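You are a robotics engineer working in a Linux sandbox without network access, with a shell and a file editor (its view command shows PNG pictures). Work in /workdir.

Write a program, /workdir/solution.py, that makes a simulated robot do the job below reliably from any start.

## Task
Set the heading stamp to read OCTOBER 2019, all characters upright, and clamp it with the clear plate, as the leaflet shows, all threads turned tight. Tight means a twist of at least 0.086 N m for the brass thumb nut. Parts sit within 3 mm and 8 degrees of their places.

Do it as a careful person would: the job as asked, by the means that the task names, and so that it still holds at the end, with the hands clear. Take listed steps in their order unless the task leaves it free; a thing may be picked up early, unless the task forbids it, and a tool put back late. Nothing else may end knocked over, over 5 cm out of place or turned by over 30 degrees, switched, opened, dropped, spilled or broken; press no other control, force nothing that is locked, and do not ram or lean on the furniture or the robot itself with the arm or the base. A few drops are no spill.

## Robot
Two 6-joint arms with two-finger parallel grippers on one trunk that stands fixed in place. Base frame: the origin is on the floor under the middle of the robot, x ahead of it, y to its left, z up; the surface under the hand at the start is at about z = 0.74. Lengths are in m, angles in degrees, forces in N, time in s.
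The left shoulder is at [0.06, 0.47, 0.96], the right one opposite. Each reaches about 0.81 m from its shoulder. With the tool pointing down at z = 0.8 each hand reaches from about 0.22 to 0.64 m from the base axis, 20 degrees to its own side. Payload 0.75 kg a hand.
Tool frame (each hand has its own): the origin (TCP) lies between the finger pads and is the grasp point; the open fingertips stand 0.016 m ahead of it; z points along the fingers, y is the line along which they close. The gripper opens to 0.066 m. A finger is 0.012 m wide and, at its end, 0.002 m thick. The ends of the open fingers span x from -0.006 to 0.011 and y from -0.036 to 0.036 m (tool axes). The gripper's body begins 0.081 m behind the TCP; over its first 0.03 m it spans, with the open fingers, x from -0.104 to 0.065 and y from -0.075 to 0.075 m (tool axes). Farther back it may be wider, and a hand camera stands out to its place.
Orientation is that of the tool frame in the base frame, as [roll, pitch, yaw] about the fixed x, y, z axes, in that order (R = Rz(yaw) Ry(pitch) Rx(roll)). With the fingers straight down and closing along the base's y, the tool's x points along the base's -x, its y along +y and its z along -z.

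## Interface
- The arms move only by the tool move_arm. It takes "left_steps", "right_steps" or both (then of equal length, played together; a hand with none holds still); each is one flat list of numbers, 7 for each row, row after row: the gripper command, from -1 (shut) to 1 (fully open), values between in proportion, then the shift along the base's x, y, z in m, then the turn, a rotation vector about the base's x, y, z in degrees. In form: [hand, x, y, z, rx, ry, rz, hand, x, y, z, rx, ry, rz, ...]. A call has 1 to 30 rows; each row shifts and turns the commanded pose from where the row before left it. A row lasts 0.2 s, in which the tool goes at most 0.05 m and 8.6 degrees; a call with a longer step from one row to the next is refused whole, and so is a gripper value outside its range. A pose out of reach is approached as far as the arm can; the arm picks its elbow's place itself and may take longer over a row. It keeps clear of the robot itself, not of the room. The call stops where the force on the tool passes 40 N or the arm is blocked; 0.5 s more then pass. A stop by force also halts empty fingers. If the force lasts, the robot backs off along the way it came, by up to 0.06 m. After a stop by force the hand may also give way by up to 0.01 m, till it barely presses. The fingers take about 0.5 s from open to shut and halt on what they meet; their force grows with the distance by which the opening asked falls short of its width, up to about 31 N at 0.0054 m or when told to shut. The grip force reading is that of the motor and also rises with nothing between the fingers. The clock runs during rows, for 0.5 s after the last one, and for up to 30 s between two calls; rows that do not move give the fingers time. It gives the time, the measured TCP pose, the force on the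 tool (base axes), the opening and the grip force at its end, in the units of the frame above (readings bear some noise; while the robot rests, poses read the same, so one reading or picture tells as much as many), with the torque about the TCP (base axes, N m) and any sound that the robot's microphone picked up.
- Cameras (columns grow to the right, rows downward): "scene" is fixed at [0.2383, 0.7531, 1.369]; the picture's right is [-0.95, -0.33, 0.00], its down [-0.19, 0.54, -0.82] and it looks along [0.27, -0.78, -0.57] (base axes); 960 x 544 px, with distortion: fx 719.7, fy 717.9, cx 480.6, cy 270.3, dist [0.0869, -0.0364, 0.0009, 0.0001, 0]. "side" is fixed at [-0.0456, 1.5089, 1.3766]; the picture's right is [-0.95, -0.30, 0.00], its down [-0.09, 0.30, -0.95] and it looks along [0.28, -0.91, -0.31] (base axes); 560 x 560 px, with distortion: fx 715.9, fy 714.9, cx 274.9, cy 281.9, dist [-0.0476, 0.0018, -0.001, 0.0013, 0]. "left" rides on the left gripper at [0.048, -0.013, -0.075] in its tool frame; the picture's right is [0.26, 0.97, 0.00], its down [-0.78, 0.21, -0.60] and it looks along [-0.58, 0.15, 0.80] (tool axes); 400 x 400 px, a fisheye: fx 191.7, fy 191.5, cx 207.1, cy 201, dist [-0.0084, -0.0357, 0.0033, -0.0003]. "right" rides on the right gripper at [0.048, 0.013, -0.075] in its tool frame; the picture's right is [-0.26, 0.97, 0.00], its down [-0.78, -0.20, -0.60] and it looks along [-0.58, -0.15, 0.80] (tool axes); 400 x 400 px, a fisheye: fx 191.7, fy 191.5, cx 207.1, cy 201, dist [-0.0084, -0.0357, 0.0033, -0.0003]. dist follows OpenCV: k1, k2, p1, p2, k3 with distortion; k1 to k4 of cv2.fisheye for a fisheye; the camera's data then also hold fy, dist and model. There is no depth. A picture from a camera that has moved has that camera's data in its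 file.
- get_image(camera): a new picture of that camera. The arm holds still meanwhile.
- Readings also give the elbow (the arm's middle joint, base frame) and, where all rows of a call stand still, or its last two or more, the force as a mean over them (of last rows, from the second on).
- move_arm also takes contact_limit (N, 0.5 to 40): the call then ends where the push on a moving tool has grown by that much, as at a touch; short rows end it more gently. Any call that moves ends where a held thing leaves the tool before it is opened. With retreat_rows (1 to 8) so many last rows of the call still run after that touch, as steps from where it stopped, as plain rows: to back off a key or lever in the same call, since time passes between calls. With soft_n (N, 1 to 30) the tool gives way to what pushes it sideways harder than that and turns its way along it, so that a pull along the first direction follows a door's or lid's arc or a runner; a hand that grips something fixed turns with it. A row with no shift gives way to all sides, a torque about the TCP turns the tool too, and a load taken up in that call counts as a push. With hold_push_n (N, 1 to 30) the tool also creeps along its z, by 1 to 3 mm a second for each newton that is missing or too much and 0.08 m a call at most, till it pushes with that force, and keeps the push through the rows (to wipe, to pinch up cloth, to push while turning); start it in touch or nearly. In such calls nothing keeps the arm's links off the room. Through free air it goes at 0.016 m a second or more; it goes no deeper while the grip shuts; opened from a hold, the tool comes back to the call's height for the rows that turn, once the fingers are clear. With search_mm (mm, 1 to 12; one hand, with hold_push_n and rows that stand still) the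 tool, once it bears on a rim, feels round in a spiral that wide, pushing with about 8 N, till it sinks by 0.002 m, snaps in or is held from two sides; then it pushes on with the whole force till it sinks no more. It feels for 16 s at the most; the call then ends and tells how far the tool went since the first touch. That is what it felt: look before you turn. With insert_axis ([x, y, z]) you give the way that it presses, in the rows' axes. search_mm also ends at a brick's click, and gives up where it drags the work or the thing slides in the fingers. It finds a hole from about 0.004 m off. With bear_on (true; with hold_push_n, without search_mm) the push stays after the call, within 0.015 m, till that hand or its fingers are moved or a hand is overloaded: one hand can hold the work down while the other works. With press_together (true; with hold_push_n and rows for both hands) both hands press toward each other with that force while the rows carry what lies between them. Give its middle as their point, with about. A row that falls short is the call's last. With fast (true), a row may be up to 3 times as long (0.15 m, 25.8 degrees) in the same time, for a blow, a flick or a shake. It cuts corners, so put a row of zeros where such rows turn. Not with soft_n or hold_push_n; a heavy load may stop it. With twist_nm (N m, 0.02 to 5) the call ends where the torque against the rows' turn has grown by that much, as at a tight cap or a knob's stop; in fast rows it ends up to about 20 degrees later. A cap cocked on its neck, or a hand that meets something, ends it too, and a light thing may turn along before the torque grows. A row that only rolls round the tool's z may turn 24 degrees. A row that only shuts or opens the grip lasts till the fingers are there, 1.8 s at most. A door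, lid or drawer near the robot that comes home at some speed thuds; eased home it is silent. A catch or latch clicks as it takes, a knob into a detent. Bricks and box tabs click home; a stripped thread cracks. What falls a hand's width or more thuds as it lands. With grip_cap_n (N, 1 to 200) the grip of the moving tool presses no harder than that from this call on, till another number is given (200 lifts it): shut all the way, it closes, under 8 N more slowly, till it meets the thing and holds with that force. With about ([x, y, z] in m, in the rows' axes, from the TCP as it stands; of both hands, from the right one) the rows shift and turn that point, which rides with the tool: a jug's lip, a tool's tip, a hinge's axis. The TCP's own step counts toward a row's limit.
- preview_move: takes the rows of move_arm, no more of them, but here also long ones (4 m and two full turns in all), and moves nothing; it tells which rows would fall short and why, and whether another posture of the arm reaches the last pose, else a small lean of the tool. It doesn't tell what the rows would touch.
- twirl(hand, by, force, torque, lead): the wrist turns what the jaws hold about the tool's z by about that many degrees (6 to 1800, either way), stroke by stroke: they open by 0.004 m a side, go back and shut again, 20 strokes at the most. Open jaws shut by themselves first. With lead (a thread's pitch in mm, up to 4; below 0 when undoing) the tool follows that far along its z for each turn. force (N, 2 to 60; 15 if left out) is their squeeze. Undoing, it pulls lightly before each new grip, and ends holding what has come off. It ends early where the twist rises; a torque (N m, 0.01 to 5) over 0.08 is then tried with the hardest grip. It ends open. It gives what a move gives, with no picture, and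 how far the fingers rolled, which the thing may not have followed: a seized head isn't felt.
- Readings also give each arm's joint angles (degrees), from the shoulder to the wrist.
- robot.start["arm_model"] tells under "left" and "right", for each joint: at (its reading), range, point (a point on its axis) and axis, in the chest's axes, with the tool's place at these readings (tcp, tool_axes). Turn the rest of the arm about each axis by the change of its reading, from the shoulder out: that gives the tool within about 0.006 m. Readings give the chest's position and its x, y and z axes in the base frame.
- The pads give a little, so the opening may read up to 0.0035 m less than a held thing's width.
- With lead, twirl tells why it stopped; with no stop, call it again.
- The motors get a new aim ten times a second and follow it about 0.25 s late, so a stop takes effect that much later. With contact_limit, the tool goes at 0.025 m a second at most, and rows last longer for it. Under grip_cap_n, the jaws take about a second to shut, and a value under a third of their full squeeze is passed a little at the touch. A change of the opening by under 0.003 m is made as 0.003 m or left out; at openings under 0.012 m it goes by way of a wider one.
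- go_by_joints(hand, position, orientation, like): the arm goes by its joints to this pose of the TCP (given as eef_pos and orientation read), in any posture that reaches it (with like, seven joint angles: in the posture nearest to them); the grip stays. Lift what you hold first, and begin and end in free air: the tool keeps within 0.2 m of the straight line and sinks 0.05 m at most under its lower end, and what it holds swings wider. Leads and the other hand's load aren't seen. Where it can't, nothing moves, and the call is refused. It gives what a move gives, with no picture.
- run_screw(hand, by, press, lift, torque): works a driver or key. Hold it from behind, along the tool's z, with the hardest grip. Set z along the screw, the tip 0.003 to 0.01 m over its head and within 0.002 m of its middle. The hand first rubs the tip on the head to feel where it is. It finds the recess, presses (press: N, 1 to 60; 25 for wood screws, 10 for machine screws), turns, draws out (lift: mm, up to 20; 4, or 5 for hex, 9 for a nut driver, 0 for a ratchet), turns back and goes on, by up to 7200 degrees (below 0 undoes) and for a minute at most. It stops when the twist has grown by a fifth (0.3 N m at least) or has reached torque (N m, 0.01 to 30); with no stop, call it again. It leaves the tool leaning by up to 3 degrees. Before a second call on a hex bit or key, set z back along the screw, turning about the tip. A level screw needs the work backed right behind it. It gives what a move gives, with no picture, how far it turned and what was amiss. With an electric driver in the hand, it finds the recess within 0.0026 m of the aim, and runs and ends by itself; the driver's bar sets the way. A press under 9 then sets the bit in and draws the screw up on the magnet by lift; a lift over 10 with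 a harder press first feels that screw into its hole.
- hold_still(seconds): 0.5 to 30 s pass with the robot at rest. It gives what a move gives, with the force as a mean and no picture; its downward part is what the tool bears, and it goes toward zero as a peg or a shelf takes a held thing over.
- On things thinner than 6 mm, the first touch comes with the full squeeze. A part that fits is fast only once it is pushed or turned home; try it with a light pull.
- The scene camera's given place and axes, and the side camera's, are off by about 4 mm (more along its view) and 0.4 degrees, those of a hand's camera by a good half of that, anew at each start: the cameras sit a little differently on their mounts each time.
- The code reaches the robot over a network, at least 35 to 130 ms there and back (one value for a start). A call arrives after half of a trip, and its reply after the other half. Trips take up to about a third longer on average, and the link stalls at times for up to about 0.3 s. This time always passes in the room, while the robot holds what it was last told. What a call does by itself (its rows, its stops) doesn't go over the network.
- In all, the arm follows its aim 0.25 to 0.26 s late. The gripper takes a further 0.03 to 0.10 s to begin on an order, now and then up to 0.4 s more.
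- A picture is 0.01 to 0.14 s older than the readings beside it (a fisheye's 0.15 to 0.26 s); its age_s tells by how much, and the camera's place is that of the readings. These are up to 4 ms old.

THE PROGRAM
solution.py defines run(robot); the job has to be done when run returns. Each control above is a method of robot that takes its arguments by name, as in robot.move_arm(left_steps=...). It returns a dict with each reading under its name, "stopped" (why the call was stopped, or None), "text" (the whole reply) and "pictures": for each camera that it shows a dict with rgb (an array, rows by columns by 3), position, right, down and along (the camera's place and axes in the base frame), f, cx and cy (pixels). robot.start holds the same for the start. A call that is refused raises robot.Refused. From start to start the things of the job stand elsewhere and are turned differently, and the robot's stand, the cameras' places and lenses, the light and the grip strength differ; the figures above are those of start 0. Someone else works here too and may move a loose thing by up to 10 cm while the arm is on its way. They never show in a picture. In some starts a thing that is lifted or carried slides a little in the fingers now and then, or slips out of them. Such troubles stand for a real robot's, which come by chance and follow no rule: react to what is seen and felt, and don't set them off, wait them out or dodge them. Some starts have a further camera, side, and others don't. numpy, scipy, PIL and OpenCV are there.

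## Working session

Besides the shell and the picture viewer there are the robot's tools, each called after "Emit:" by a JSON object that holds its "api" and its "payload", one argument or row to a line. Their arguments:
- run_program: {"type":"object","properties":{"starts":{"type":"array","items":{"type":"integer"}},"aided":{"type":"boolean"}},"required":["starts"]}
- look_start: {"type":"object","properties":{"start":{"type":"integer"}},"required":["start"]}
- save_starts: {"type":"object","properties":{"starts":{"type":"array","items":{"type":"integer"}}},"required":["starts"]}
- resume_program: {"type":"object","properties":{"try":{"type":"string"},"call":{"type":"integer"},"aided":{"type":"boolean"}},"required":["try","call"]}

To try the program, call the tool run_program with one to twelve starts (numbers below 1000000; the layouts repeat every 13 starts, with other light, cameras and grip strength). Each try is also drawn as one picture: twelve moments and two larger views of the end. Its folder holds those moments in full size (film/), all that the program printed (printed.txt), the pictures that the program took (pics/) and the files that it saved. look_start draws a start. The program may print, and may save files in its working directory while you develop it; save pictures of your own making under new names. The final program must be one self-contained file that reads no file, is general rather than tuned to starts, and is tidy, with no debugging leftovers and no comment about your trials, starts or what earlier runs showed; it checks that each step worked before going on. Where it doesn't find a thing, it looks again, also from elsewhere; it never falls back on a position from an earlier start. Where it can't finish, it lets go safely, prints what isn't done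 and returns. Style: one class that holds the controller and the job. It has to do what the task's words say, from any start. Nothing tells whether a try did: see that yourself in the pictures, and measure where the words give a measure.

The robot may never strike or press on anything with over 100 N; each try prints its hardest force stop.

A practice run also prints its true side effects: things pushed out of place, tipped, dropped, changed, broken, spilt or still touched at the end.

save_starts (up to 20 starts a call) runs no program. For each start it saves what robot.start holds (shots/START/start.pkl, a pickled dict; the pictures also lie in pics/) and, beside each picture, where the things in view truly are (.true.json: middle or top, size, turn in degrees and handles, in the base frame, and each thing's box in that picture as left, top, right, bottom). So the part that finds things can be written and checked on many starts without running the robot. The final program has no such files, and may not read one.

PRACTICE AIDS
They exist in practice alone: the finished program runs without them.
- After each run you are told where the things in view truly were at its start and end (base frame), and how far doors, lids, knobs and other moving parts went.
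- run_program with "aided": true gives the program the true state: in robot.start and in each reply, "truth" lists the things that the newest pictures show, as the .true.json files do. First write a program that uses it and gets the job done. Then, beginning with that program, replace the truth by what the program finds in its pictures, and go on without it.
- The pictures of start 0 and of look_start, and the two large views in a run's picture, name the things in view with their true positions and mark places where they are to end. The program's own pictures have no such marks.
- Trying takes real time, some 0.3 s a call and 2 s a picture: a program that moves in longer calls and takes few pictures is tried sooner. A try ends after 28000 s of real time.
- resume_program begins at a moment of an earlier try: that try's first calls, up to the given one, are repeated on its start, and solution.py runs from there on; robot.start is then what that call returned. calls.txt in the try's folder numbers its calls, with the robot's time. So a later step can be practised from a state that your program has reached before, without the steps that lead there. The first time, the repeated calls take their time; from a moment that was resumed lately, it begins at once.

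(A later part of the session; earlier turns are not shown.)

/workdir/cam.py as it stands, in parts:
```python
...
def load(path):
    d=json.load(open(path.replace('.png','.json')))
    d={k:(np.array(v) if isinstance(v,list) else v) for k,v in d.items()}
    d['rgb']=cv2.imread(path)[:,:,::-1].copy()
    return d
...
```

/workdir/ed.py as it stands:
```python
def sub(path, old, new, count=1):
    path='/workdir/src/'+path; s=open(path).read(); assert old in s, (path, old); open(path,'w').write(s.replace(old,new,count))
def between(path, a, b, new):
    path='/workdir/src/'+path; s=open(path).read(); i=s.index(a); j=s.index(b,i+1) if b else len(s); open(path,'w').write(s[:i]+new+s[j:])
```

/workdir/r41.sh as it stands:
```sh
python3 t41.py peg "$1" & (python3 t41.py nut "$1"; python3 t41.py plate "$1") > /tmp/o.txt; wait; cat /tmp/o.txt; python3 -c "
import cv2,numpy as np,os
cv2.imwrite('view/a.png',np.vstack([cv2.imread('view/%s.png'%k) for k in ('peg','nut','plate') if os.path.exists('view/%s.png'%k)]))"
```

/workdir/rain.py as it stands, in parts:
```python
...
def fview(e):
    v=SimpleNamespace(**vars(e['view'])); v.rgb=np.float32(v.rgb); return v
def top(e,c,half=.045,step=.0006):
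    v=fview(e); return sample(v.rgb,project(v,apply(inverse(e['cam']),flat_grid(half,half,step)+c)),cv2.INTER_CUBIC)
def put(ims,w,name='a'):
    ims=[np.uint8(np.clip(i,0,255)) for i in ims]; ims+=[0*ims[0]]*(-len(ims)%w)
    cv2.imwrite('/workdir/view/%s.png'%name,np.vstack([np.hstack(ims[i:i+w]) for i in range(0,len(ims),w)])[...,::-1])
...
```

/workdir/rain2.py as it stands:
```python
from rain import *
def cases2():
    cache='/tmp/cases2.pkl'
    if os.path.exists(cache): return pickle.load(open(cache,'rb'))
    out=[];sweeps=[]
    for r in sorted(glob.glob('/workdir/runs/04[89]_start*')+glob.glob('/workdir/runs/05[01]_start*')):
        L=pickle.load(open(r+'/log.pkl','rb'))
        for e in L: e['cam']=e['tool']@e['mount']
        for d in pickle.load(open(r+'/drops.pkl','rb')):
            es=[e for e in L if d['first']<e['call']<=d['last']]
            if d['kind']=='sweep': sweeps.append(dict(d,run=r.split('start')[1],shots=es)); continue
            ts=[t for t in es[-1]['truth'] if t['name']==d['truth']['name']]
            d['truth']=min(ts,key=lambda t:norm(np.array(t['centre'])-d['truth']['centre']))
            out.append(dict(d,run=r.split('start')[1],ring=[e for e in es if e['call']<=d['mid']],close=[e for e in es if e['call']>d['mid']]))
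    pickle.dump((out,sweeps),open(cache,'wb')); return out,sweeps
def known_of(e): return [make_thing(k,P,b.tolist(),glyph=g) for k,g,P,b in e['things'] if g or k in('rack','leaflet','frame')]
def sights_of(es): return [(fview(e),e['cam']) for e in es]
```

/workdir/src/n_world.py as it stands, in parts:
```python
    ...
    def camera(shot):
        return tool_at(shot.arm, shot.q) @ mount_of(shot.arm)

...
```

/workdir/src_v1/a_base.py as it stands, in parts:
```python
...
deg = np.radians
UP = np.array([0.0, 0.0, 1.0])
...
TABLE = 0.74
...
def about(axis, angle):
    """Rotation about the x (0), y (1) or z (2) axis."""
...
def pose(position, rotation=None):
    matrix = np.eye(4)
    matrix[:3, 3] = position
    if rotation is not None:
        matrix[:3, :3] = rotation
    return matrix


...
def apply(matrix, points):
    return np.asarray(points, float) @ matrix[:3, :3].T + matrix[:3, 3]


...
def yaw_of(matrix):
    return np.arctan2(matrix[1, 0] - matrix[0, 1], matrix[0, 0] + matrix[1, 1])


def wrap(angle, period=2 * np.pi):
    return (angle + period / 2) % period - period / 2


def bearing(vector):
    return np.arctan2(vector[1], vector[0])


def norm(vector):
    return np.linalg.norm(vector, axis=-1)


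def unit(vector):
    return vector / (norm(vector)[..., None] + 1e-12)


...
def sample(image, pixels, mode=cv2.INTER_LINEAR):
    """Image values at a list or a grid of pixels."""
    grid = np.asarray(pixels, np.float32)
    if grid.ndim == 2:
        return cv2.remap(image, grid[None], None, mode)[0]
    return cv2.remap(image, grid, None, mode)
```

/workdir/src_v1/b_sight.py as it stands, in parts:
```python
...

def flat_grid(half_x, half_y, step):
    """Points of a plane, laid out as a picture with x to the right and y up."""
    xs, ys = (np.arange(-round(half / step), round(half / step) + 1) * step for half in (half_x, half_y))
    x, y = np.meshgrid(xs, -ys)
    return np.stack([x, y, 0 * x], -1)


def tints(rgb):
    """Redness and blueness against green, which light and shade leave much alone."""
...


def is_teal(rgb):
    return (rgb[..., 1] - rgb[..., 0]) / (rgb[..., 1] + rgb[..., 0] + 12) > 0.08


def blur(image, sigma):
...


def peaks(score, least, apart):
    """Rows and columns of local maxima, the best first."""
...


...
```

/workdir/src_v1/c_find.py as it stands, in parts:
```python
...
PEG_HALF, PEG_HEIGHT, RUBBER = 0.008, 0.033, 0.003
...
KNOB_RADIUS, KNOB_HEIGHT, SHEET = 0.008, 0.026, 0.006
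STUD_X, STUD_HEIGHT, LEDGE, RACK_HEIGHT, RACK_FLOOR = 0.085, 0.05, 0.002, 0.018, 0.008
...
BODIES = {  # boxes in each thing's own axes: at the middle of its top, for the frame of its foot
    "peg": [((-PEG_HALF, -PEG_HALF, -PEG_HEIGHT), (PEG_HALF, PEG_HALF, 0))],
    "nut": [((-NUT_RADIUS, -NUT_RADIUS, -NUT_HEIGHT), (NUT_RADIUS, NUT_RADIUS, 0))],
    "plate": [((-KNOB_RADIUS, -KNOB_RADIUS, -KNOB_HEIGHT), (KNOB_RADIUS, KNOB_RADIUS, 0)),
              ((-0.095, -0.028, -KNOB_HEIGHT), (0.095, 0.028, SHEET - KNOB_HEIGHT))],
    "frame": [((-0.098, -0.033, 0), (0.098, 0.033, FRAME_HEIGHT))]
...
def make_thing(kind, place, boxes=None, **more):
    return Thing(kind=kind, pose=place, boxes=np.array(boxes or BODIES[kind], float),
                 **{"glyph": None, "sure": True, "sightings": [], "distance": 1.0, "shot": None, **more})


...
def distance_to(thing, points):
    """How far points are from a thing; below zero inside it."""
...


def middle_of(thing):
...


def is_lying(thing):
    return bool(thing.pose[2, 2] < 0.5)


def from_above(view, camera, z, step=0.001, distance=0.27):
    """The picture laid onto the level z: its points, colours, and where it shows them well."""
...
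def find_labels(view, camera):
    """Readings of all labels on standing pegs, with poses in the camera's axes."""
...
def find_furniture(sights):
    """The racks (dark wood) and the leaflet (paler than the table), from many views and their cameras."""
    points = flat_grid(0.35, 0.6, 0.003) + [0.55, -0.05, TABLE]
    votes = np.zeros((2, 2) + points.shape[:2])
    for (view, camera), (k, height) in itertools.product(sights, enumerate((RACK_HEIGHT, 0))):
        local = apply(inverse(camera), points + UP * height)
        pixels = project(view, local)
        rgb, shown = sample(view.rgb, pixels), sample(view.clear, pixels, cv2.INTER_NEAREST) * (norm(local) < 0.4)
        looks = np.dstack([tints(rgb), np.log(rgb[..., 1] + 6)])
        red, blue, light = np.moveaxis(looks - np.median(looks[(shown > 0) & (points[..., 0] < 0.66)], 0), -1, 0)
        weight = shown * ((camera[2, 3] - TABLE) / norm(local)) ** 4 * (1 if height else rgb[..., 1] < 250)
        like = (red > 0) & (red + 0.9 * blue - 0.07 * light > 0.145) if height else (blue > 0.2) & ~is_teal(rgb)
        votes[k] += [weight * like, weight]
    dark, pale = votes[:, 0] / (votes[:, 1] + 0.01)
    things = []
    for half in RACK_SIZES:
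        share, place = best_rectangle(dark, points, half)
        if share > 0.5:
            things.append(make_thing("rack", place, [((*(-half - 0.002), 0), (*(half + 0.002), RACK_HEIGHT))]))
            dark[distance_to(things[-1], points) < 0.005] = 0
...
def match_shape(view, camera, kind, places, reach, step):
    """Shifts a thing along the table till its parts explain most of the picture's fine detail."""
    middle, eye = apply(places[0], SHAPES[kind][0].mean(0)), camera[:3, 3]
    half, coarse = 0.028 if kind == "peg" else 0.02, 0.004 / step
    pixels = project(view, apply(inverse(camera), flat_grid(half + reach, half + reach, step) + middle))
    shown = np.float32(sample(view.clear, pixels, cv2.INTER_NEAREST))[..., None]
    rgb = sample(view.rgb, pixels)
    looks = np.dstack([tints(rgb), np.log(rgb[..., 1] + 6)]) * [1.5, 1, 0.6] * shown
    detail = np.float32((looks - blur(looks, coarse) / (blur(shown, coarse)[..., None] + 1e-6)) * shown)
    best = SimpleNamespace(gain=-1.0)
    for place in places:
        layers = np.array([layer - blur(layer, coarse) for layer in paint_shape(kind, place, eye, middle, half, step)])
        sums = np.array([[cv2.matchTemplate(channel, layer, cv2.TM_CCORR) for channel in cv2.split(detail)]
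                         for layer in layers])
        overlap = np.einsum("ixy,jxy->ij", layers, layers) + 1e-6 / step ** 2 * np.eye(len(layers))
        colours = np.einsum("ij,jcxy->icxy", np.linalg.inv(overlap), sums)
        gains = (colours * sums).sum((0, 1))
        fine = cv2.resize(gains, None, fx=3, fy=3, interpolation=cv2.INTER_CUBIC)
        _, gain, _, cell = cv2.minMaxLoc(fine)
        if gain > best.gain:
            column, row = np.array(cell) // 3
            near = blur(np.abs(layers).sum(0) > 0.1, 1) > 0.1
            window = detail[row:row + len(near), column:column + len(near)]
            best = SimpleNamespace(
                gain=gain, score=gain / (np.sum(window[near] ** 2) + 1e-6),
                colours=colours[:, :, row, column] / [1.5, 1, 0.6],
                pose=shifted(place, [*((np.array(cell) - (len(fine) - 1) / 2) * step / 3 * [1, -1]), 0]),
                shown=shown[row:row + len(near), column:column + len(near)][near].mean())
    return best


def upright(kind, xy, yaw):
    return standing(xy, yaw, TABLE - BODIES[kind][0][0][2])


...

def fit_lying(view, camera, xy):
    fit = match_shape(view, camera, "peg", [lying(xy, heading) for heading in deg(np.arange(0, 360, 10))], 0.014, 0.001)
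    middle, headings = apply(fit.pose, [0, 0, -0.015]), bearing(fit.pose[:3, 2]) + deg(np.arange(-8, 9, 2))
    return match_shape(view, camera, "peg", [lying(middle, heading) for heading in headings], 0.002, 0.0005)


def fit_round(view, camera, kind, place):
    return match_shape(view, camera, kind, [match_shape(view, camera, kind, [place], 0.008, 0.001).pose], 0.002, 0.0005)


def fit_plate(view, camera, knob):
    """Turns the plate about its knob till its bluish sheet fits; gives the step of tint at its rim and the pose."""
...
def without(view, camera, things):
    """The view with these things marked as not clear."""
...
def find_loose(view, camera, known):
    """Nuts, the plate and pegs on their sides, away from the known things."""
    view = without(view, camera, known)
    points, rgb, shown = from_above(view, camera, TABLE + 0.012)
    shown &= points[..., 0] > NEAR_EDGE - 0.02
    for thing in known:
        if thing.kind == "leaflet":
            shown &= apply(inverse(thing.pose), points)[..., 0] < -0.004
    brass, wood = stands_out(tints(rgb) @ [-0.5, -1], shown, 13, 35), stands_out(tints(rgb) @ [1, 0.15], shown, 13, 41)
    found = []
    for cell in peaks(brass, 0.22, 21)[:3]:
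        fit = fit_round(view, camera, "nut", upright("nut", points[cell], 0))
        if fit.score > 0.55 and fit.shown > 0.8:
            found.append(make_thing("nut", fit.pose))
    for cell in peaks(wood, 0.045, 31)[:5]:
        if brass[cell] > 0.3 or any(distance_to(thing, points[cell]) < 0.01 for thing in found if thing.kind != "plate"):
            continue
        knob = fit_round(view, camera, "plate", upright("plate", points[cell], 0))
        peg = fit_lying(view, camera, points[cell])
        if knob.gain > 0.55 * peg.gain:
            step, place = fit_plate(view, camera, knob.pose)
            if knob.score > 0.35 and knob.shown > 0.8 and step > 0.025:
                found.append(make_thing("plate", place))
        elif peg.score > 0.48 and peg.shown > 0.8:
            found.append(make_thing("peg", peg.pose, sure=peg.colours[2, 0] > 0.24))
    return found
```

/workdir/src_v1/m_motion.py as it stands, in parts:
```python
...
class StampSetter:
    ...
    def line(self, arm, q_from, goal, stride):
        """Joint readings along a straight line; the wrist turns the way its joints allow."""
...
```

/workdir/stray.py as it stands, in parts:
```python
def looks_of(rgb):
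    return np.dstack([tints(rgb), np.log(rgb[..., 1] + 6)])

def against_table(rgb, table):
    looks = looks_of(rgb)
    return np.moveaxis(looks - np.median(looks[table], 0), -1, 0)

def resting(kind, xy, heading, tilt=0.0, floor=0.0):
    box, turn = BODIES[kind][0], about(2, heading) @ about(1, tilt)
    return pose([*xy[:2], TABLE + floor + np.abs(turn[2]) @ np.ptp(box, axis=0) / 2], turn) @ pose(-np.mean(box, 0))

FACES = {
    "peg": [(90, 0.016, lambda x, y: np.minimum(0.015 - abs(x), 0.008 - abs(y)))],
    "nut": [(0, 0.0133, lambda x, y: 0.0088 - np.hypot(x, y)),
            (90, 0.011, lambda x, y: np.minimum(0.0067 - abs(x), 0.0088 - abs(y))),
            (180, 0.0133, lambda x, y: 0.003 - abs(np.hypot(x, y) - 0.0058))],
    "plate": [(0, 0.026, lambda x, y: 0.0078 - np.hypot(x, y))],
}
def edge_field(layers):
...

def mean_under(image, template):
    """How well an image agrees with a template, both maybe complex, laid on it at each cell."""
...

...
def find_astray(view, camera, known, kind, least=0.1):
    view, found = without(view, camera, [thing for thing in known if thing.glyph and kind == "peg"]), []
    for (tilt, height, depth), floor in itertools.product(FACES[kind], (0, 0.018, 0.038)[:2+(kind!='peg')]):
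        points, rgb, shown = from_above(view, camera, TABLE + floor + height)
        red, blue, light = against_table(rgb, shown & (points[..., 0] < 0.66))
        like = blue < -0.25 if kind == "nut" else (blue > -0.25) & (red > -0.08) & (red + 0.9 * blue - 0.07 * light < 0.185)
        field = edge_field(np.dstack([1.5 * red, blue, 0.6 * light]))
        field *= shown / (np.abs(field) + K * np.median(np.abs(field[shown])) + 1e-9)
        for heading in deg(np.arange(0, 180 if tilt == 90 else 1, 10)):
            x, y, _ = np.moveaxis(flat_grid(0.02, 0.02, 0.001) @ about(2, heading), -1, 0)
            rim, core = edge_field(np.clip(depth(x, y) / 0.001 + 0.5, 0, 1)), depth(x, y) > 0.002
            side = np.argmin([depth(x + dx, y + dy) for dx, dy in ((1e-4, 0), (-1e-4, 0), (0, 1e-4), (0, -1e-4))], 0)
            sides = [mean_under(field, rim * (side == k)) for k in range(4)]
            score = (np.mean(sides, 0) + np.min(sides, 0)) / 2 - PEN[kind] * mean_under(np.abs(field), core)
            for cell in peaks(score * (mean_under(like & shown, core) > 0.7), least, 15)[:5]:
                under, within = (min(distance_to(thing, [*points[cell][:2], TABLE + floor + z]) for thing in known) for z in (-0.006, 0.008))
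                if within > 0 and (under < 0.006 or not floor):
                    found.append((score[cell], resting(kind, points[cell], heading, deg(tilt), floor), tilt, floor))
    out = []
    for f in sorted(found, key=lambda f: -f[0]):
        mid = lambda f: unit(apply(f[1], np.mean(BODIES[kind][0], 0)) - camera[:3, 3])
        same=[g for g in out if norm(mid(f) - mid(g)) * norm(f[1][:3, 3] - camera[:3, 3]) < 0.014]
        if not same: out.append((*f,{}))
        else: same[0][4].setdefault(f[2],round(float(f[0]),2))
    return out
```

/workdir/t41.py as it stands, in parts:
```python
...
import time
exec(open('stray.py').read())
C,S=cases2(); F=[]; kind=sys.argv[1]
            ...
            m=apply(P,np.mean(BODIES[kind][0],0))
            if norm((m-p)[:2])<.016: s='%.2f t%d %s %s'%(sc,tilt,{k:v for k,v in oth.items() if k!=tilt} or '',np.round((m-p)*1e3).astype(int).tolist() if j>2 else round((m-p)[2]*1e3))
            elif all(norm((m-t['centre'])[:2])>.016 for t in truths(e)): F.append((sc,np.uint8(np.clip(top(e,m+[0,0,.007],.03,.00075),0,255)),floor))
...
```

View /workdir/view/a.png

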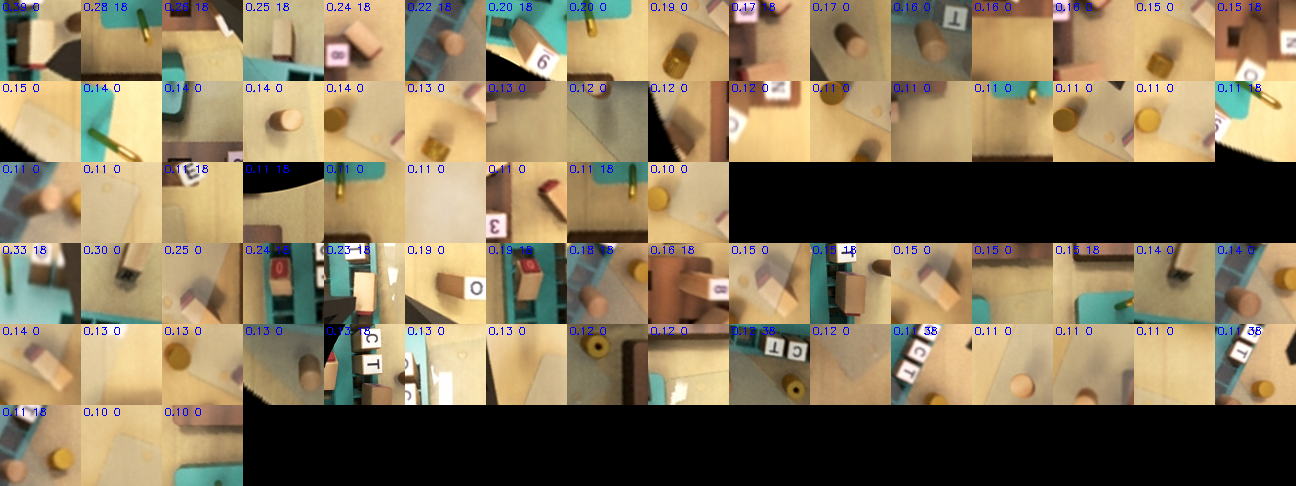

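```bash
cd /workdir && python3 - <<'E'
s=open('stray.py').read()
i=s.index("PEN={")
s=s[:i]+'''
PEN=0; K=3
FACES['peg'].append((90, 0.02, lambda x, y: np.minimum(0.0125 - abs(x), 0.008 - abs(y))))
def find_astray(view, camera, known, kind, least=0.2):
    open_view, found = without(view, camera, [thing for thing in known if thing.glyph and kind == "peg"]), []
    for (tilt, height, depth), floor in itertools.product(FACES[kind], (0, 0.018, 0.038)[:2+(kind!='peg')]):
        if height==0.02 and not floor: continue
        points, rgb, shown = from_above(view, camera, TABLE + floor + height)
        red, blue, light = against_table(rgb, shown & (points[..., 0] < 0.66))
        like = blue < -0.25 if kind == "nut" else (blue > -0.25) & (red > -0.08) & (red + 0.9 * blue - 0.07 * light < 0.185)
        like &= from_above(open_view, camera, TABLE + floor + height)[2]
        field = edge_field(np.dstack([1.5 * red, blue, 0.6 * light]))
        field = np.complex64(field * shown / (np.abs(field) + K * np.median(np.abs(field[shown])) + 1e-9))
        for heading in deg(np.arange(0, 180 if tilt == 90 else 1, 10)):
            x, y, _ = np.moveaxis(flat_grid(0.018, 0.018, 0.001) @ about(2, heading), -1, 0)
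            rim, core = edge_field(np.clip(depth(x, y) / 0.001 + 0.5, 0, 1)), depth(x, y) > 0.002
            side = np.argmin([depth(x + dx, y + dy) for dx, dy in ((1e-4, 0), (-1e-4, 0), (0, 1e-4), (0, -1e-4))], 0)
            sides = [mean_under(field, rim * (side == k)) for k in range(4)]
            score = (np.mean(sides, 0) + np.min(sides, 0)) / 2 * (1 if tilt else .87)
            if PEN: score -= PEN * mean_under(np.abs(field), core)
'''+s[s.index("            for cell in peaks(score * (mean"):]
open('stray.py','w').write(s)
E
sed -i 's/for j,e in enumerate(c\[.ring.\]\[:3\]+c\[.close.\]\[:2\])/for j,e in enumerate(c["ring"][:2]+c["close"][:2])/; s/if j>2 else/if j>1 else/' t41.py; rm view/peg.png view/plate.png; bash r41.sh pass
```

```text
0 26 90 0.91 t90  0 | 0.92 t90  0 | 0.92 t90  [-2, 4, 0] | 0.81 t90  [-1, 4, 0]
1 26 90 0.88 t90  0 | 0.84 t90  0 | 0.87 t90  [-3, 5, 0] | 0.85 t90  [-3, 4, 0]
2 8 90 0.68 t90  0 | 0.53 t90  0 | 0.67 t90  [1, 5, 0] | 0.71 t90  [0, 6, 0]
3 8 90 0.67 t90  0 | 0.58 t90  0 | 0.63 t90  [3, 2, 0] | 0.71 t90  [2, 2, 0]
4 26 90 0.65 t90  0 | 0.62 t90  0 | 0.63 t90  [4, 5, 0] | 0.66 t90  [4, 5, 0]
10 26 90 0.92 t90  0 | 0.65 t90  0 | 0.92 t90  [-3, -4, 0] | 0.92 t90  [-4, -4, 0]
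11 8 90 0.60 t90  0 | 0.46 t90  0 | 0.68 t90  [-4, -3, 0] | 0.43 t90  [-4, -1, 0]
12 26 90 0.90 t90  0 | 0.87 t90  -18 | 0.89 t90  [-7, -2, 0] | 0.90 t90  [-7, -3, 0]
13 8 90 0.69 t90  0 | 0.74 t90  0 | 0.70 t90  [-8, -5, 0] | 0.67 t90  [-7, -4, 0]
19 25 116 0.87 t90  1 | 0.83 t90  1 | 0.78 t90  [-2, 0, 1] | 0.68 t90  [0, 1, 1]
20 8 90 0.63 t90  0 | 0.73 t90  0 | 0.72 t90  [5, 2, 0] | 0.85 t90  [5, 3, 0]
21 26 126 0.60 t90  0 | 0.53 t90  0 | 0.56 t90  [1, -1, 0] | 0.57 t90  [1, 5, 0]
22 27 90 0.74 t90  -1 | - | 0.72 t90  [1, 6, -1] | 0.64 t90  [2, 5, -1]
23 26 90 0.92 t90  0 | 0.40 t90  0 | 0.91 t90  [5, 5, 0] | 0.79 t90  [5, 5, 0]
27 35 38 0.78 t90  -9 | - | 0.83 t90  [-6, 2, -9] | 0.64 t90  [-7, 0, -9]
28 8 90 0.63 t90  0 | 0.53 t90  18 | 0.66 t90  [-5, 2, 0] | 0.64 t90  [-4, 3, 0]
29 8 90 0.78 t90  0 | 0.57 t90  0 | 0.76 t90  [-2, 0, 0] | -
30 8 90 0.83 t90  0 | 0.62 t90  0 | 0.75 t90  [0, 3, 0] | 0.71 t90  [0, 2, 0]
31 26 90 0.74 t90  0 | 0.70 t90  0 | 0.83 t90  [0, 2, 0] | 0.65 t90  [-1, 2, 0]
323.0841121673584
6 7 180 0.96 t180 {0: 0.85, 90: 0.61} 0 | 0.94 t180 {0: 0.81, 90: 0.6} 0 | 0.93 t180 {0: 0.81, 90: 0.5} [2, 4, 0] | 0.92 t180 {0: 0.8, 90: 0.54} [1, 4, 0]
7 9 90 0.55 t180 {90: 0.21} -2 | 0.31 t90 {180: 0.27} 0 | 0.83 t90 {0: 0.58, 180: 0.55} [2, 4, 0] | 0.75 t90 {0: 0.55, 180: 0.49} [2, 4, 0]
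16 9 90 0.85 t90 {0: 0.65, 180: 0.61} 0 | 0.63 t90 {0: 0.53, 180: 0.51} 0 | 0.89 t90 {0: 0.58, 180: 0.55} [-9, -2, 0] | 0.87 t90 {0: 0.57, 180: 0.55} [-10, -3, 0]
17 7 0 0.84 t0 {180: 0.73, 90: 0.64} 0 | 0.72 t0 {180: 0.64, 90: 0.64} 0 | 0.84 t0 {180: 0.75, 90: 0.54} [-9, -1, 0] | 0.81 t0 {180: 0.7, 90: 0.54} [-8, -1, 0]
25 7 0 - | - | 0.76 t0 {180: 0.68, 90: 0.6} [5, 4, 0] | 0.71 t0 {180: 0.64, 90: 0.59} [5, 4, 0]
26 9 90 0.75 t90 {0: 0.55, 180: 0.51} 0 | 0.41 t90 {0: 0.32, 180: 0.29} 0 | 0.73 t90 {0: 0.55, 180: 0.48} [0, 3, 0] | 0.62 t90 {0: 0.58, 180: 0.52} [2, 3, 0]
33 26 0 - | 0.81 t0 {90: 0.59} -1 | - | 0.86 t0 {180: 0.73, 90: 0.58} [-2, 0, -1]
34 7 0 0.85 t0 {180: 0.75, 90: 0.63} 0 | 0.79 t0 {180: 0.72, 90: 0.63} 0 | 0.84 t0 {180: 0.75, 90: 0.63} [-3, 0, 0] | 0.77 t0 {180: 0.69, 90: 0.58} [-1, 0, 0]
161.6070854663849
5 28 11 0.71 t0  -15 | 0.73 t0  -15 | 0.70 t0  [1, 2, -15] | 0.78 t0  [3, -1, -15]
15 23 19 0.71 t0  -10 | 0.72 t0  -10 | 0.57 t0  [-10, -2, -10] | 0.61 t0  [-9, -3, -10]
24 13 0 0.66 t0  0 | - | 0.54 t0  [2, 4, 0] | 0.44 t0  [-15, 6, 0]
32 37 14 0.64 t0  -6 | 0.32 t0  -6 | 0.57 t0  [0, 1, -6] | 0.54 t0  [11, -5, -24]
5.4768290519714355
```

View /workdir/view/a.png

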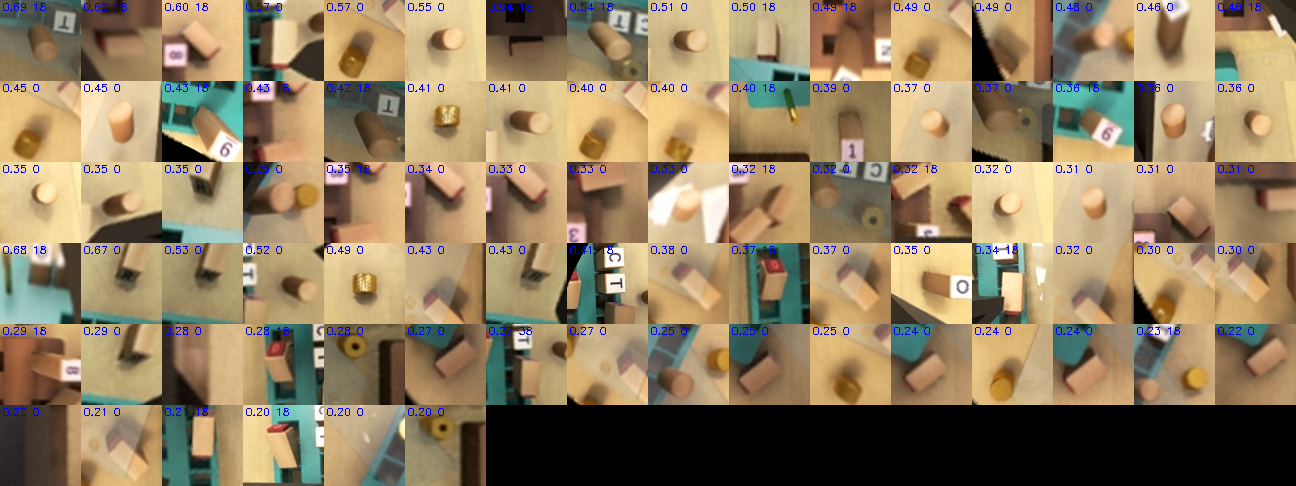

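```bash
cd /workdir && rm -rf src_v2 && cp -r src src_v2 && python3 - <<'E'
from ed import *
# ---- colours
sub('b_sight.py','''def is_teal(rgb):''','''def looks_of(rgb):
    """The tints and, on the same scale, the light."""
    return np.dstack([tints(rgb), np.log(np.maximum(rgb[..., 1], 0) + 6)])


def against_table(rgb, points, shown):
    """How much redder, bluer and lighter than the table each point of a level shows."""
    looks = looks_of(rgb)
    return np.moveaxis(looks - np.median(looks[shown & (points[..., 0] < 0.66)], 0), -1, 0)


def walnut(red, blue, light):
    """Grows from the table's colour by way of the pegs' to that of the racks."""
    return red + 0.9 * blue - 0.07 * light


def is_teal(rgb):''')
sub('c_find.py','''        looks = np.dstack([tints(rgb), np.log(rgb[..., 1] + 6)])
        red, blue, light = np.moveaxis(looks - np.median(looks[(shown > 0) & (points[..., 0] < 0.66)], 0), -1, 0)
''','''        red, blue, light = against_table(rgb, points, shown > 0)
''')
sub('c_find.py','(red + 0.9 * blue - 0.07 * light > 0.145)','(walnut(red, blue, light) > 0.145)')
sub('c_find.py','''    rgb = sample(view.rgb, pixels)
    looks = np.dstack([tints(rgb), np.log(rgb[..., 1] + 6)]) * [1.5, 1, 0.6] * shown
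''','''    looks = looks_of(sample(view.rgb, pixels)) * TELLING * shown
''')
sub('c_find.py','colours=colours[:, :, row, column] / [1.5, 1, 0.6],','colours=colours[:, :, row, column] / TELLING,')
sub('b_sight.py','''def flat_grid(half_x''','''TELLING = np.array([1.5, 1, 0.6])  # how much redness, blueness and light say about an outline


def flat_grid(half_x''')
sub('c_find.py','''**{"glyph": None, "sure": True, "sightings": [], "distance": 1.0, "shot": None, **more})''',
 '''**{"glyph": None, "sure": True, "astray": False, "sightings": [], "distance": 1.0, "shot": None, **more})''')
sub('c_find.py','''def is_lying(thing):
    return bool(thing.pose[2, 2] < 0.5)
''','''def tilt_of(thing):
    """By how many quarter turns a thing is off upright."""
    return round(1 - thing.pose[2, 2])


def resting(kind, xy, heading=0.0, tilt=0, floor=0.0):
    """The pose of a part with its middle over xy, tipped toward the heading by so many quarter turns."""
    box, turn = np.array(BODIES[kind][0]), about(2, heading) @ about(1, tilt * np.pi / 2)
    return pose([*xy[:2], TABLE + floor + np.abs(turn[2]) @ np.ptp(box, axis=0) / 2], turn) @ pose(-box.mean(0))
''')
between('c_find.py','def upright(kind','def fit_round','''def fit_lying(view, camera, xy):
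    """Fits a peg on its side, first roughly and then finely."""
    headings = deg(np.arange(0, 360, 10))
    for reach, step in ((0.014, 0.001), (0.002, 0.0005)):
        fit = match_shape(view, camera, "peg", [resting("peg", xy, heading, 1) for heading in headings], reach, step)
        xy, headings = apply(fit.pose, -PEG_HEIGHT / 2 * UP), bearing(fit.pose[:3, 2]) + deg(np.arange(-8, 9, 2))
    return fit


''')
sub('c_find.py','upright("nut", points[cell], 0)','resting("nut", points[cell])')
sub('c_find.py','upright("plate", points[cell], 0)','resting("plate", points[cell])')
open('src/c_find.py','a').write('''

def oblong(half_x, half_y):
    return lambda x, y: np.minimum(half_x - np.abs(x), half_y - np.abs(y))


def disc(radius, hole=-1.0):
    return lambda x, y: np.minimum(radius - np.hypot(x, y), np.hypot(x, y) - hole)


FACES = {  # for each way to rest: the tilt, the height of the face that is on top, and how deep a point lies within it
    "peg": [(1, 0.016, oblong(0.015, 0.008)), (1, 0.02, oblong(0.0125, 0.008))],  # flat, or sloping into a pocket
    "nut": [(0, 0.0133, disc(0.0088)), (1, 0.011, oblong(0.0067, 0.0088)), (2, 0.0133, disc(0.0088, 0.0028))],
    "plate": [(0, KNOB_HEIGHT, disc(0.0078))],
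}
FLOORS = (0.0, RACK_HEIGHT, PEG_HEIGHT + 0.005)  # the table, a rack or the frame, the tops of pegs


def edge_field(layers):
    """Edges as complex numbers of twice their direction, so that it is all one which side is the lighter."""
    down, right = np.gradient(np.atleast_3d(blur(layers, 0.7)), axis=(0, 1))
    return np.complex64(((right + 1j * down) ** 2).sum(-1))


def match_face(field, like, depth, heading):
    """(score, cell) where a face has the right colour and shows an edge on all four sides."""
    x, y, _ = np.moveaxis(flat_grid(0.018, 0.018, 0.001) @ about(2, heading), -1, 0)
    rim = edge_field(np.clip(depth(x, y) / 0.001 + 0.5, 0, 1))
    side = np.argmin([depth(x + dx, y + dy) for dx, dy in ((1e-4, 0), (-1e-4, 0), (0, 1e-4), (0, -1e-4))], 0).ravel()
    whole = sum(cv2.filter2D(part(field), -1, part(rim)) for part in (np.real, np.imag)) / np.abs(rim).sum()
    for row, column in peaks(whole * (blur(like, 3) > 0.5), 0.5, 15)[:6]:
        window = np.s_[row - 18:row + 19, column - 18:column + 19]
        sides = np.bincount(side, (field[window] * rim.conj()).real.ravel()) / np.bincount(side, np.abs(rim).ravel())
        if like[window][depth(x, y) > 0.002].mean() > 0.7:
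            yield (sides.mean() + sides.min()) / 2, (row, column)


def find_astray(view, camera, known, kind):
    """Parts of a kind that lie on or against other things or the wrong way up, the clearest first."""
    found = []
    for (tilt, height, depth), floor in itertools.product(FACES[kind], FLOORS):
        points, rgb, shown = from_above(view, camera, TABLE + floor + height, distance=0.25)
        red, blue, light = against_table(rgb, points, shown)
        field = edge_field(np.dstack([red, blue, light]) * TELLING)
        field *= shown / (np.abs(field) + 3 * np.median(np.abs(field[shown])) + 1e-9)
        like = shown & (blue < -0.25)
        if kind != "nut":
            higher = [thing for thing in known if thing.kind in FACES and thing.pose[2, 3] > TABLE + floor + 0.005]
            like = from_above(without(view, camera, higher), camera, TABLE + floor + height, distance=0.25)[2]
            like &= (blue > -0.25) & (red > -0.08) & (walnut(red, blue, light) < 0.185)
        for heading in deg(np.arange(0, 180, 7.5)) if tilt == 1 else [0]:
            for score, cell in match_face(field, like, depth, heading):
                foot = np.r_[points[cell][:2], TABLE + floor]
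                under, within = (min(distance_to(thing, foot + z * UP) for thing in known) for z in (-0.006, 0.008))
                if within > 0 and (under < 0.006 or not floor):
                    found.append((score * (1 if tilt else 0.87), unit(points[cell] - camera[:3, 3]),
                                  resting(kind, foot, heading, tilt, floor)))
    rays, things = [], []
    for score, ray, place in sorted(found, key=lambda item: -item[0]):
        if score > 0.5 and all(norm(ray - other) > 0.1 for other in rays):
            rays.append(ray)
            things.append(make_thing(kind, fit_plate(view, camera, place)[1] if kind == "plate" else place, astray=True))
    return things
''')
E
cat > t44.py <<'E'
from rain2 import *
import time
C,S=cases2(); F=[]; kind=sys.argv[1]; t0=time.time(); n=0
def truths(e): return [t for t in e['truth'] if {'peg':' peg','nut':'nut','plate':'plate'}[kind] in t['name'] and 'holder' not in t['name'] and (kind!='peg' or t['tilt']>30)]
for i,c in enumerate(C):
    if c['kind']!=kind or kind=='peg' and c['truth']['tilt']<30: continue
    p=np.array(c['truth']['centre']); line=[]
    for j,e in enumerate(c["ring"][:2]+c["close"][:2]):
        o=find_astray(fview(e),e['cam'],known_of(e),kind); s='-'; n+=1
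        for t in o[::-1]:
            m=middle_of(t)
            if norm((m-p)[:2])<.016: s='t%d %s'%(tilt_of(t),np.round((m-p)*1e3).astype(int).tolist() if j>1 else round((m-p)[2]*1e3))+(' yaw %d'%np.degrees(wrap(yaw_of(t.pose)-deg(c['truth']['yaw']),np.pi)) if kind=='plate' else '')
            elif all(norm((m-t['centre'])[:2])>.016 for t in truths(e)): F.append((np.uint8(np.clip(top(e,m+[0,0,.007],.03,.00075),0,255)),m[2]-TABLE))
        line.append(s)
    print(i,round((p[2]-TABLE)*1e3),c['truth']['tilt'],' | '.join(line))
print((time.time()-t0)/n,len(F))
ims=[]
for im,fl in F[:32]:
    im=im.copy(); cv2.putText(im,'%d'%(fl*1e3),(2,10),0,.35,(0,0,255),1); ims.append(im)
if ims: put(ims,16,kind)
E
sed -i 's/t41.py/t44.py/g' r41.sh; rm -f view/peg.png view/plate.png view/nut.png; bash r41.sh pass; grep -n "upright\|lying" src/[d-p]_*.py | cut -c1-150
```

```text
0 26 90 t1 0 | t1 0 | t1 [-2, 4, 0] | t1 [-2, 4, 0]
1 26 90 t1 0 | t1 0 | t1 [-3, 5, 0] | t1 [-2, 5, 0]
2 8 90 t1 0 | t1 0 | t1 [1, 5, 0] | t1 [1, 6, 0]
3 8 90 t1 0 | t1 0 | t1 [3, 2, 0] | t1 [3, 2, 0]
4 26 90 t1 0 | t1 0 | t1 [4, 5, 0] | t1 [4, 5, 0]
10 26 90 t1 0 | t1 0 | t1 [-4, -4, 0] | t1 [-4, -4, 0]
11 8 90 t1 0 | - | t1 [-4, -3, 0] | -
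12 26 90 t1 0 | t1 -18 | t1 [-7, -2, 0] | t1 [-7, -3, 0]
13 8 90 t1 0 | t1 0 | t1 [-8, -5, 0] | t1 [-7, -4, 0]
19 25 116 t1 1 | t1 1 | t1 [-2, 0, 1] | t1 [0, 2, 1]
20 8 90 t1 0 | t1 0 | t1 [5, 3, 0] | t1 [6, 3, 0]
21 26 126 t1 0 | t1 0 | t1 [1, 0, 0] | t1 [1, 5, 0]
22 27 90 t1 -1 | - | t1 [1, 6, -1] | t1 [2, 5, -1]
23 26 90 t1 0 | - | t1 [4, 5, 0] | t1 [5, 5, 0]
27 35 38 t1 -9 | - | t1 [-5, 2, -9] | t1 [-7, 0, -9]
28 8 90 t1 0 | t1 0 | t1 [-5, 2, 0] | t1 [-4, 2, 0]
29 8 90 t1 0 | t1 0 | t1 [-2, 0, 0] | -
30 8 90 t1 0 | t1 0 | t1 [0, 3, 0] | t1 [-1, 2, 0]
31 26 90 t1 0 | t1 0 | t1 [0, 2, 0] | t1 [0, 2, 0]
2.9732195358527336 9
6 7 180 t2 0 | t2 0 | t2 [2, 4, 0] | t2 [1, 4, 0]
7 9 90 - | - | t1 [2, 4, 0] | t1 [2, 4, 0]
16 9 90 t1 0 | t1 0 | t1 [-9, -2, 0] | t1 [-9, -3, 0]
17 7 0 t0 0 | t0 0 | t0 [-9, -1, 0] | t0 [-8, -1, 0]
25 7 0 - | - | t0 [5, 4, 0] | t0 [5, 4, 0]
26 9 90 t1 0 | - | t1 [0, 3, 0] | t1 [2, 3, 0]
33 26 0 - | t0 -1 | - | t0 [-2, 0, -1]
34 7 0 t0 0 | t0 0 | t0 [-3, 0, 0] | t0 [-1, 0, 0]
1.6360693126916885 0
5 28 11 t0 -15 yaw 2 | t0 -15 yaw 0 | t0 [1, 2, -15] yaw 2 | t0 [3, -1, -15] yaw 3
15 23 19 t0 -10 yaw 7 | t0 -10 yaw 1 | t0 [-11, -1, -10] yaw 26 | t0 [-8, -4, -10] yaw 24
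24 13 0 t0 0 yaw 0 | t0 0 yaw 43 | t0 [3, 4, 0] yaw 0 | -
32 37 14 t0 -6 yaw -6 | - | - | t0 [3, -3, -6] yaw -2
0.2062135487794876 2
src/e_hand.py:49:    if is_lying(thing):
src/e_hand.py:51:        table = inverse(lying((0, 0), 0))
src/n_world.py:169:        point = middle_of(thing) if is_lying(thing) else thing.pose[:3, 3]
src/o_skills.py:72:        spots, stand = self.free_spots(thing, near), functools.partial(upright, thing.kind)
src/o_skills.py:74:        if is_lying(thing):
src/o_skills.py:77:            choices = [(stand, useful, ways), (stand, lambda place: True, ways), (lying, can_stand_up, choices[0][2])]
src/o_skills.py:182:        if thing.glyph == "?" or is_lying(thing) or askew(thing.kind, grip) > 0.1:
src/o_skills.py:204:        for _, arm, grip in [] if is_lying(thing) else self.ways_to_take(thing, mounts)[:1]:
src/o_skills.py:207:        if not is_lying(thing) or self.confirm(thing):
src/o_skills.py:222:        put = lying if thing.kind == "peg" and lean_of(arm.grip) > deg(58) else functools.partial(upright, thing.kind)
```

```bash
cd /workdir && cat > t45.py <<'E'
from rain2 import *
C,S=cases2()
if sys.argv[1]=='a':
  for i,c in enumerate(C):
    if c['kind']=='nut':
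        p=np.array(c['truth']['centre'])
        print(i,c['truth']['tilt'],[round(float(fit_round(fview(e),e['cam'],'nut',resting('nut',p)).score),2) for e in c['ring'][:2]+c['close']])
    if c['kind']=='peg' and c['truth']['tilt']<45:
        p=np.array(c['truth']['centre']); o=[]
        for e in c['ring'][:3]+c['close']:
            for r in find_labels(fview(e),e['cam']):
                s=e['cam']@r[0].pose
                if norm(s[:2,3]-p[:2])<.017: o.append((r[0].glyph,round(norm(r[0].pose[:3,3]),2),round((s[2,3]-TABLE)*1e3)))
        print(i,c['truth']['tilt'],[(g,float(d),z) for g,d,z in o])
else:
  H=[]
  for r in sorted(glob.glob('runs/046_start*')):
    L=pickle.load(open(r+'/log.pkl','rb')); h=[]
    for e in L[30:100:2]:
        cam=e['tool']@e['mount']
        for rd in find_labels(fview(e),cam):
            s=cam@rd[0].pose; ts=[P for k,g,P,b in e['things'] if g==rd[0].glyph and norm(P[:2,3]-s[:2,3])<.012]
            if ts: h.append((norm(rd[0].pose[:3,3]),(ts[0][2,3]-TABLE)*1e3,(s[2,3]-ts[0][2,3])*1e3))
    h=np.array(h)
    for lo,hi in ((0,.15),(.15,.18),(.18,.22)):
        d=h[(h[:,0]>lo)&(h[:,0]<=hi),2]; print(r[-3:],hi,len(d),np.round(np.percentile(d,[0,5,50,95,100]),1))
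E
python3 t45.py a > /tmp/o.txt & python3 t45.py b; wait; cat /tmp/o.txt
```

```text
202 0.15 81 [-4.2 -2.4 -0.5  1.2  2. ]
202 0.18 47 [-4.7 -3.8 -0.5  1.7  2.9]
202 0.22 30 [-6.  -4.2  0.4  3.2  3.5]
203 0.15 109 [-5.2 -3.7  0.2  2.9  3.7]
203 0.18 39 [-2.8 -1.7  0.6  4.8  5.6]
203 0.22 20 [-3.7 -3.4  0.2  5.3  7.6]
205 0.15 101 [-5.5 -3.2 -1.1  0.7  2.2]
205 0.18 38 [-4.9 -2.6 -0.   2.7  6.1]
205 0.22 22 [-7.  -4.5  0.2  3.3  4.3]
209 0.15 81 [-5.2 -3.4 -0.5  1.   1.6]
209 0.18 42 [-4.8 -3.   0.5  3.4  5.2]
209 0.22 22 [-2.1 -1.5  1.2  5.7  6.1]
210 0.15 96 [-6.5 -3.9 -1.8 -0.5  0.7]
210 0.18 31 [-4.1 -3.6 -2.1  2.6  3.1]
210 0.22 12 [-6.1 -4.6 -1.5  4.4  5. ]
223 0.15 90 [-7.7 -4.6 -1.6 -0.2  1.3]
223 0.18 36 [-4.1 -3.8 -0.8  1.9  2.5]
223 0.22 29 [-8.5 -4.9 -0.3  2.3  5.3]
6 180 [0.45, 0.27, 0.34, 0.39, 0.41]
7 90 [0.43, 0.49, 0.48, 0.37, 0.28]
8 27 [('M', 0.17, 39), ('M', 0.19, 53), ('M', 0.2, 35), ('M', 0.12, 38), ('M', 0.14, 26), ('M', 0.12, 43)]
9 0 [('O', 0.17, 53), ('O', 0.2, 55), ('O', 0.22, 53), ('O', 0.12, 51), ('O', 0.12, 52), ('O', 0.12, 52)]
14 0 [('9', 0.17, 53), ('9', 0.18, 52), ('9', 0.13, 50), ('9', 0.12, 52), ('9', 0.12, 51)]
16 90 [0.51, 0.5, 0.47, 0.45, 0.38]
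17 0 [0.81, 0.73, 0.8, 0.72, 0.73]
18 0 [('E', 0.16, 52), ('E', 0.18, 53), ('E', 0.12, 51), ('E', 0.12, 50), ('E', 0.13, 51)]
25 0 [0.08, 0.07, 0.82, 0.79, 0.72]
26 90 [0.41, 0.44, 0.35, 0.34, 0.45]
27 38 []
33 0 [0.46, 0.48, 0.25, 0.51, 0.36]
34 0 [0.7, 0.74, 0.73, 0.78, 0.72]
```

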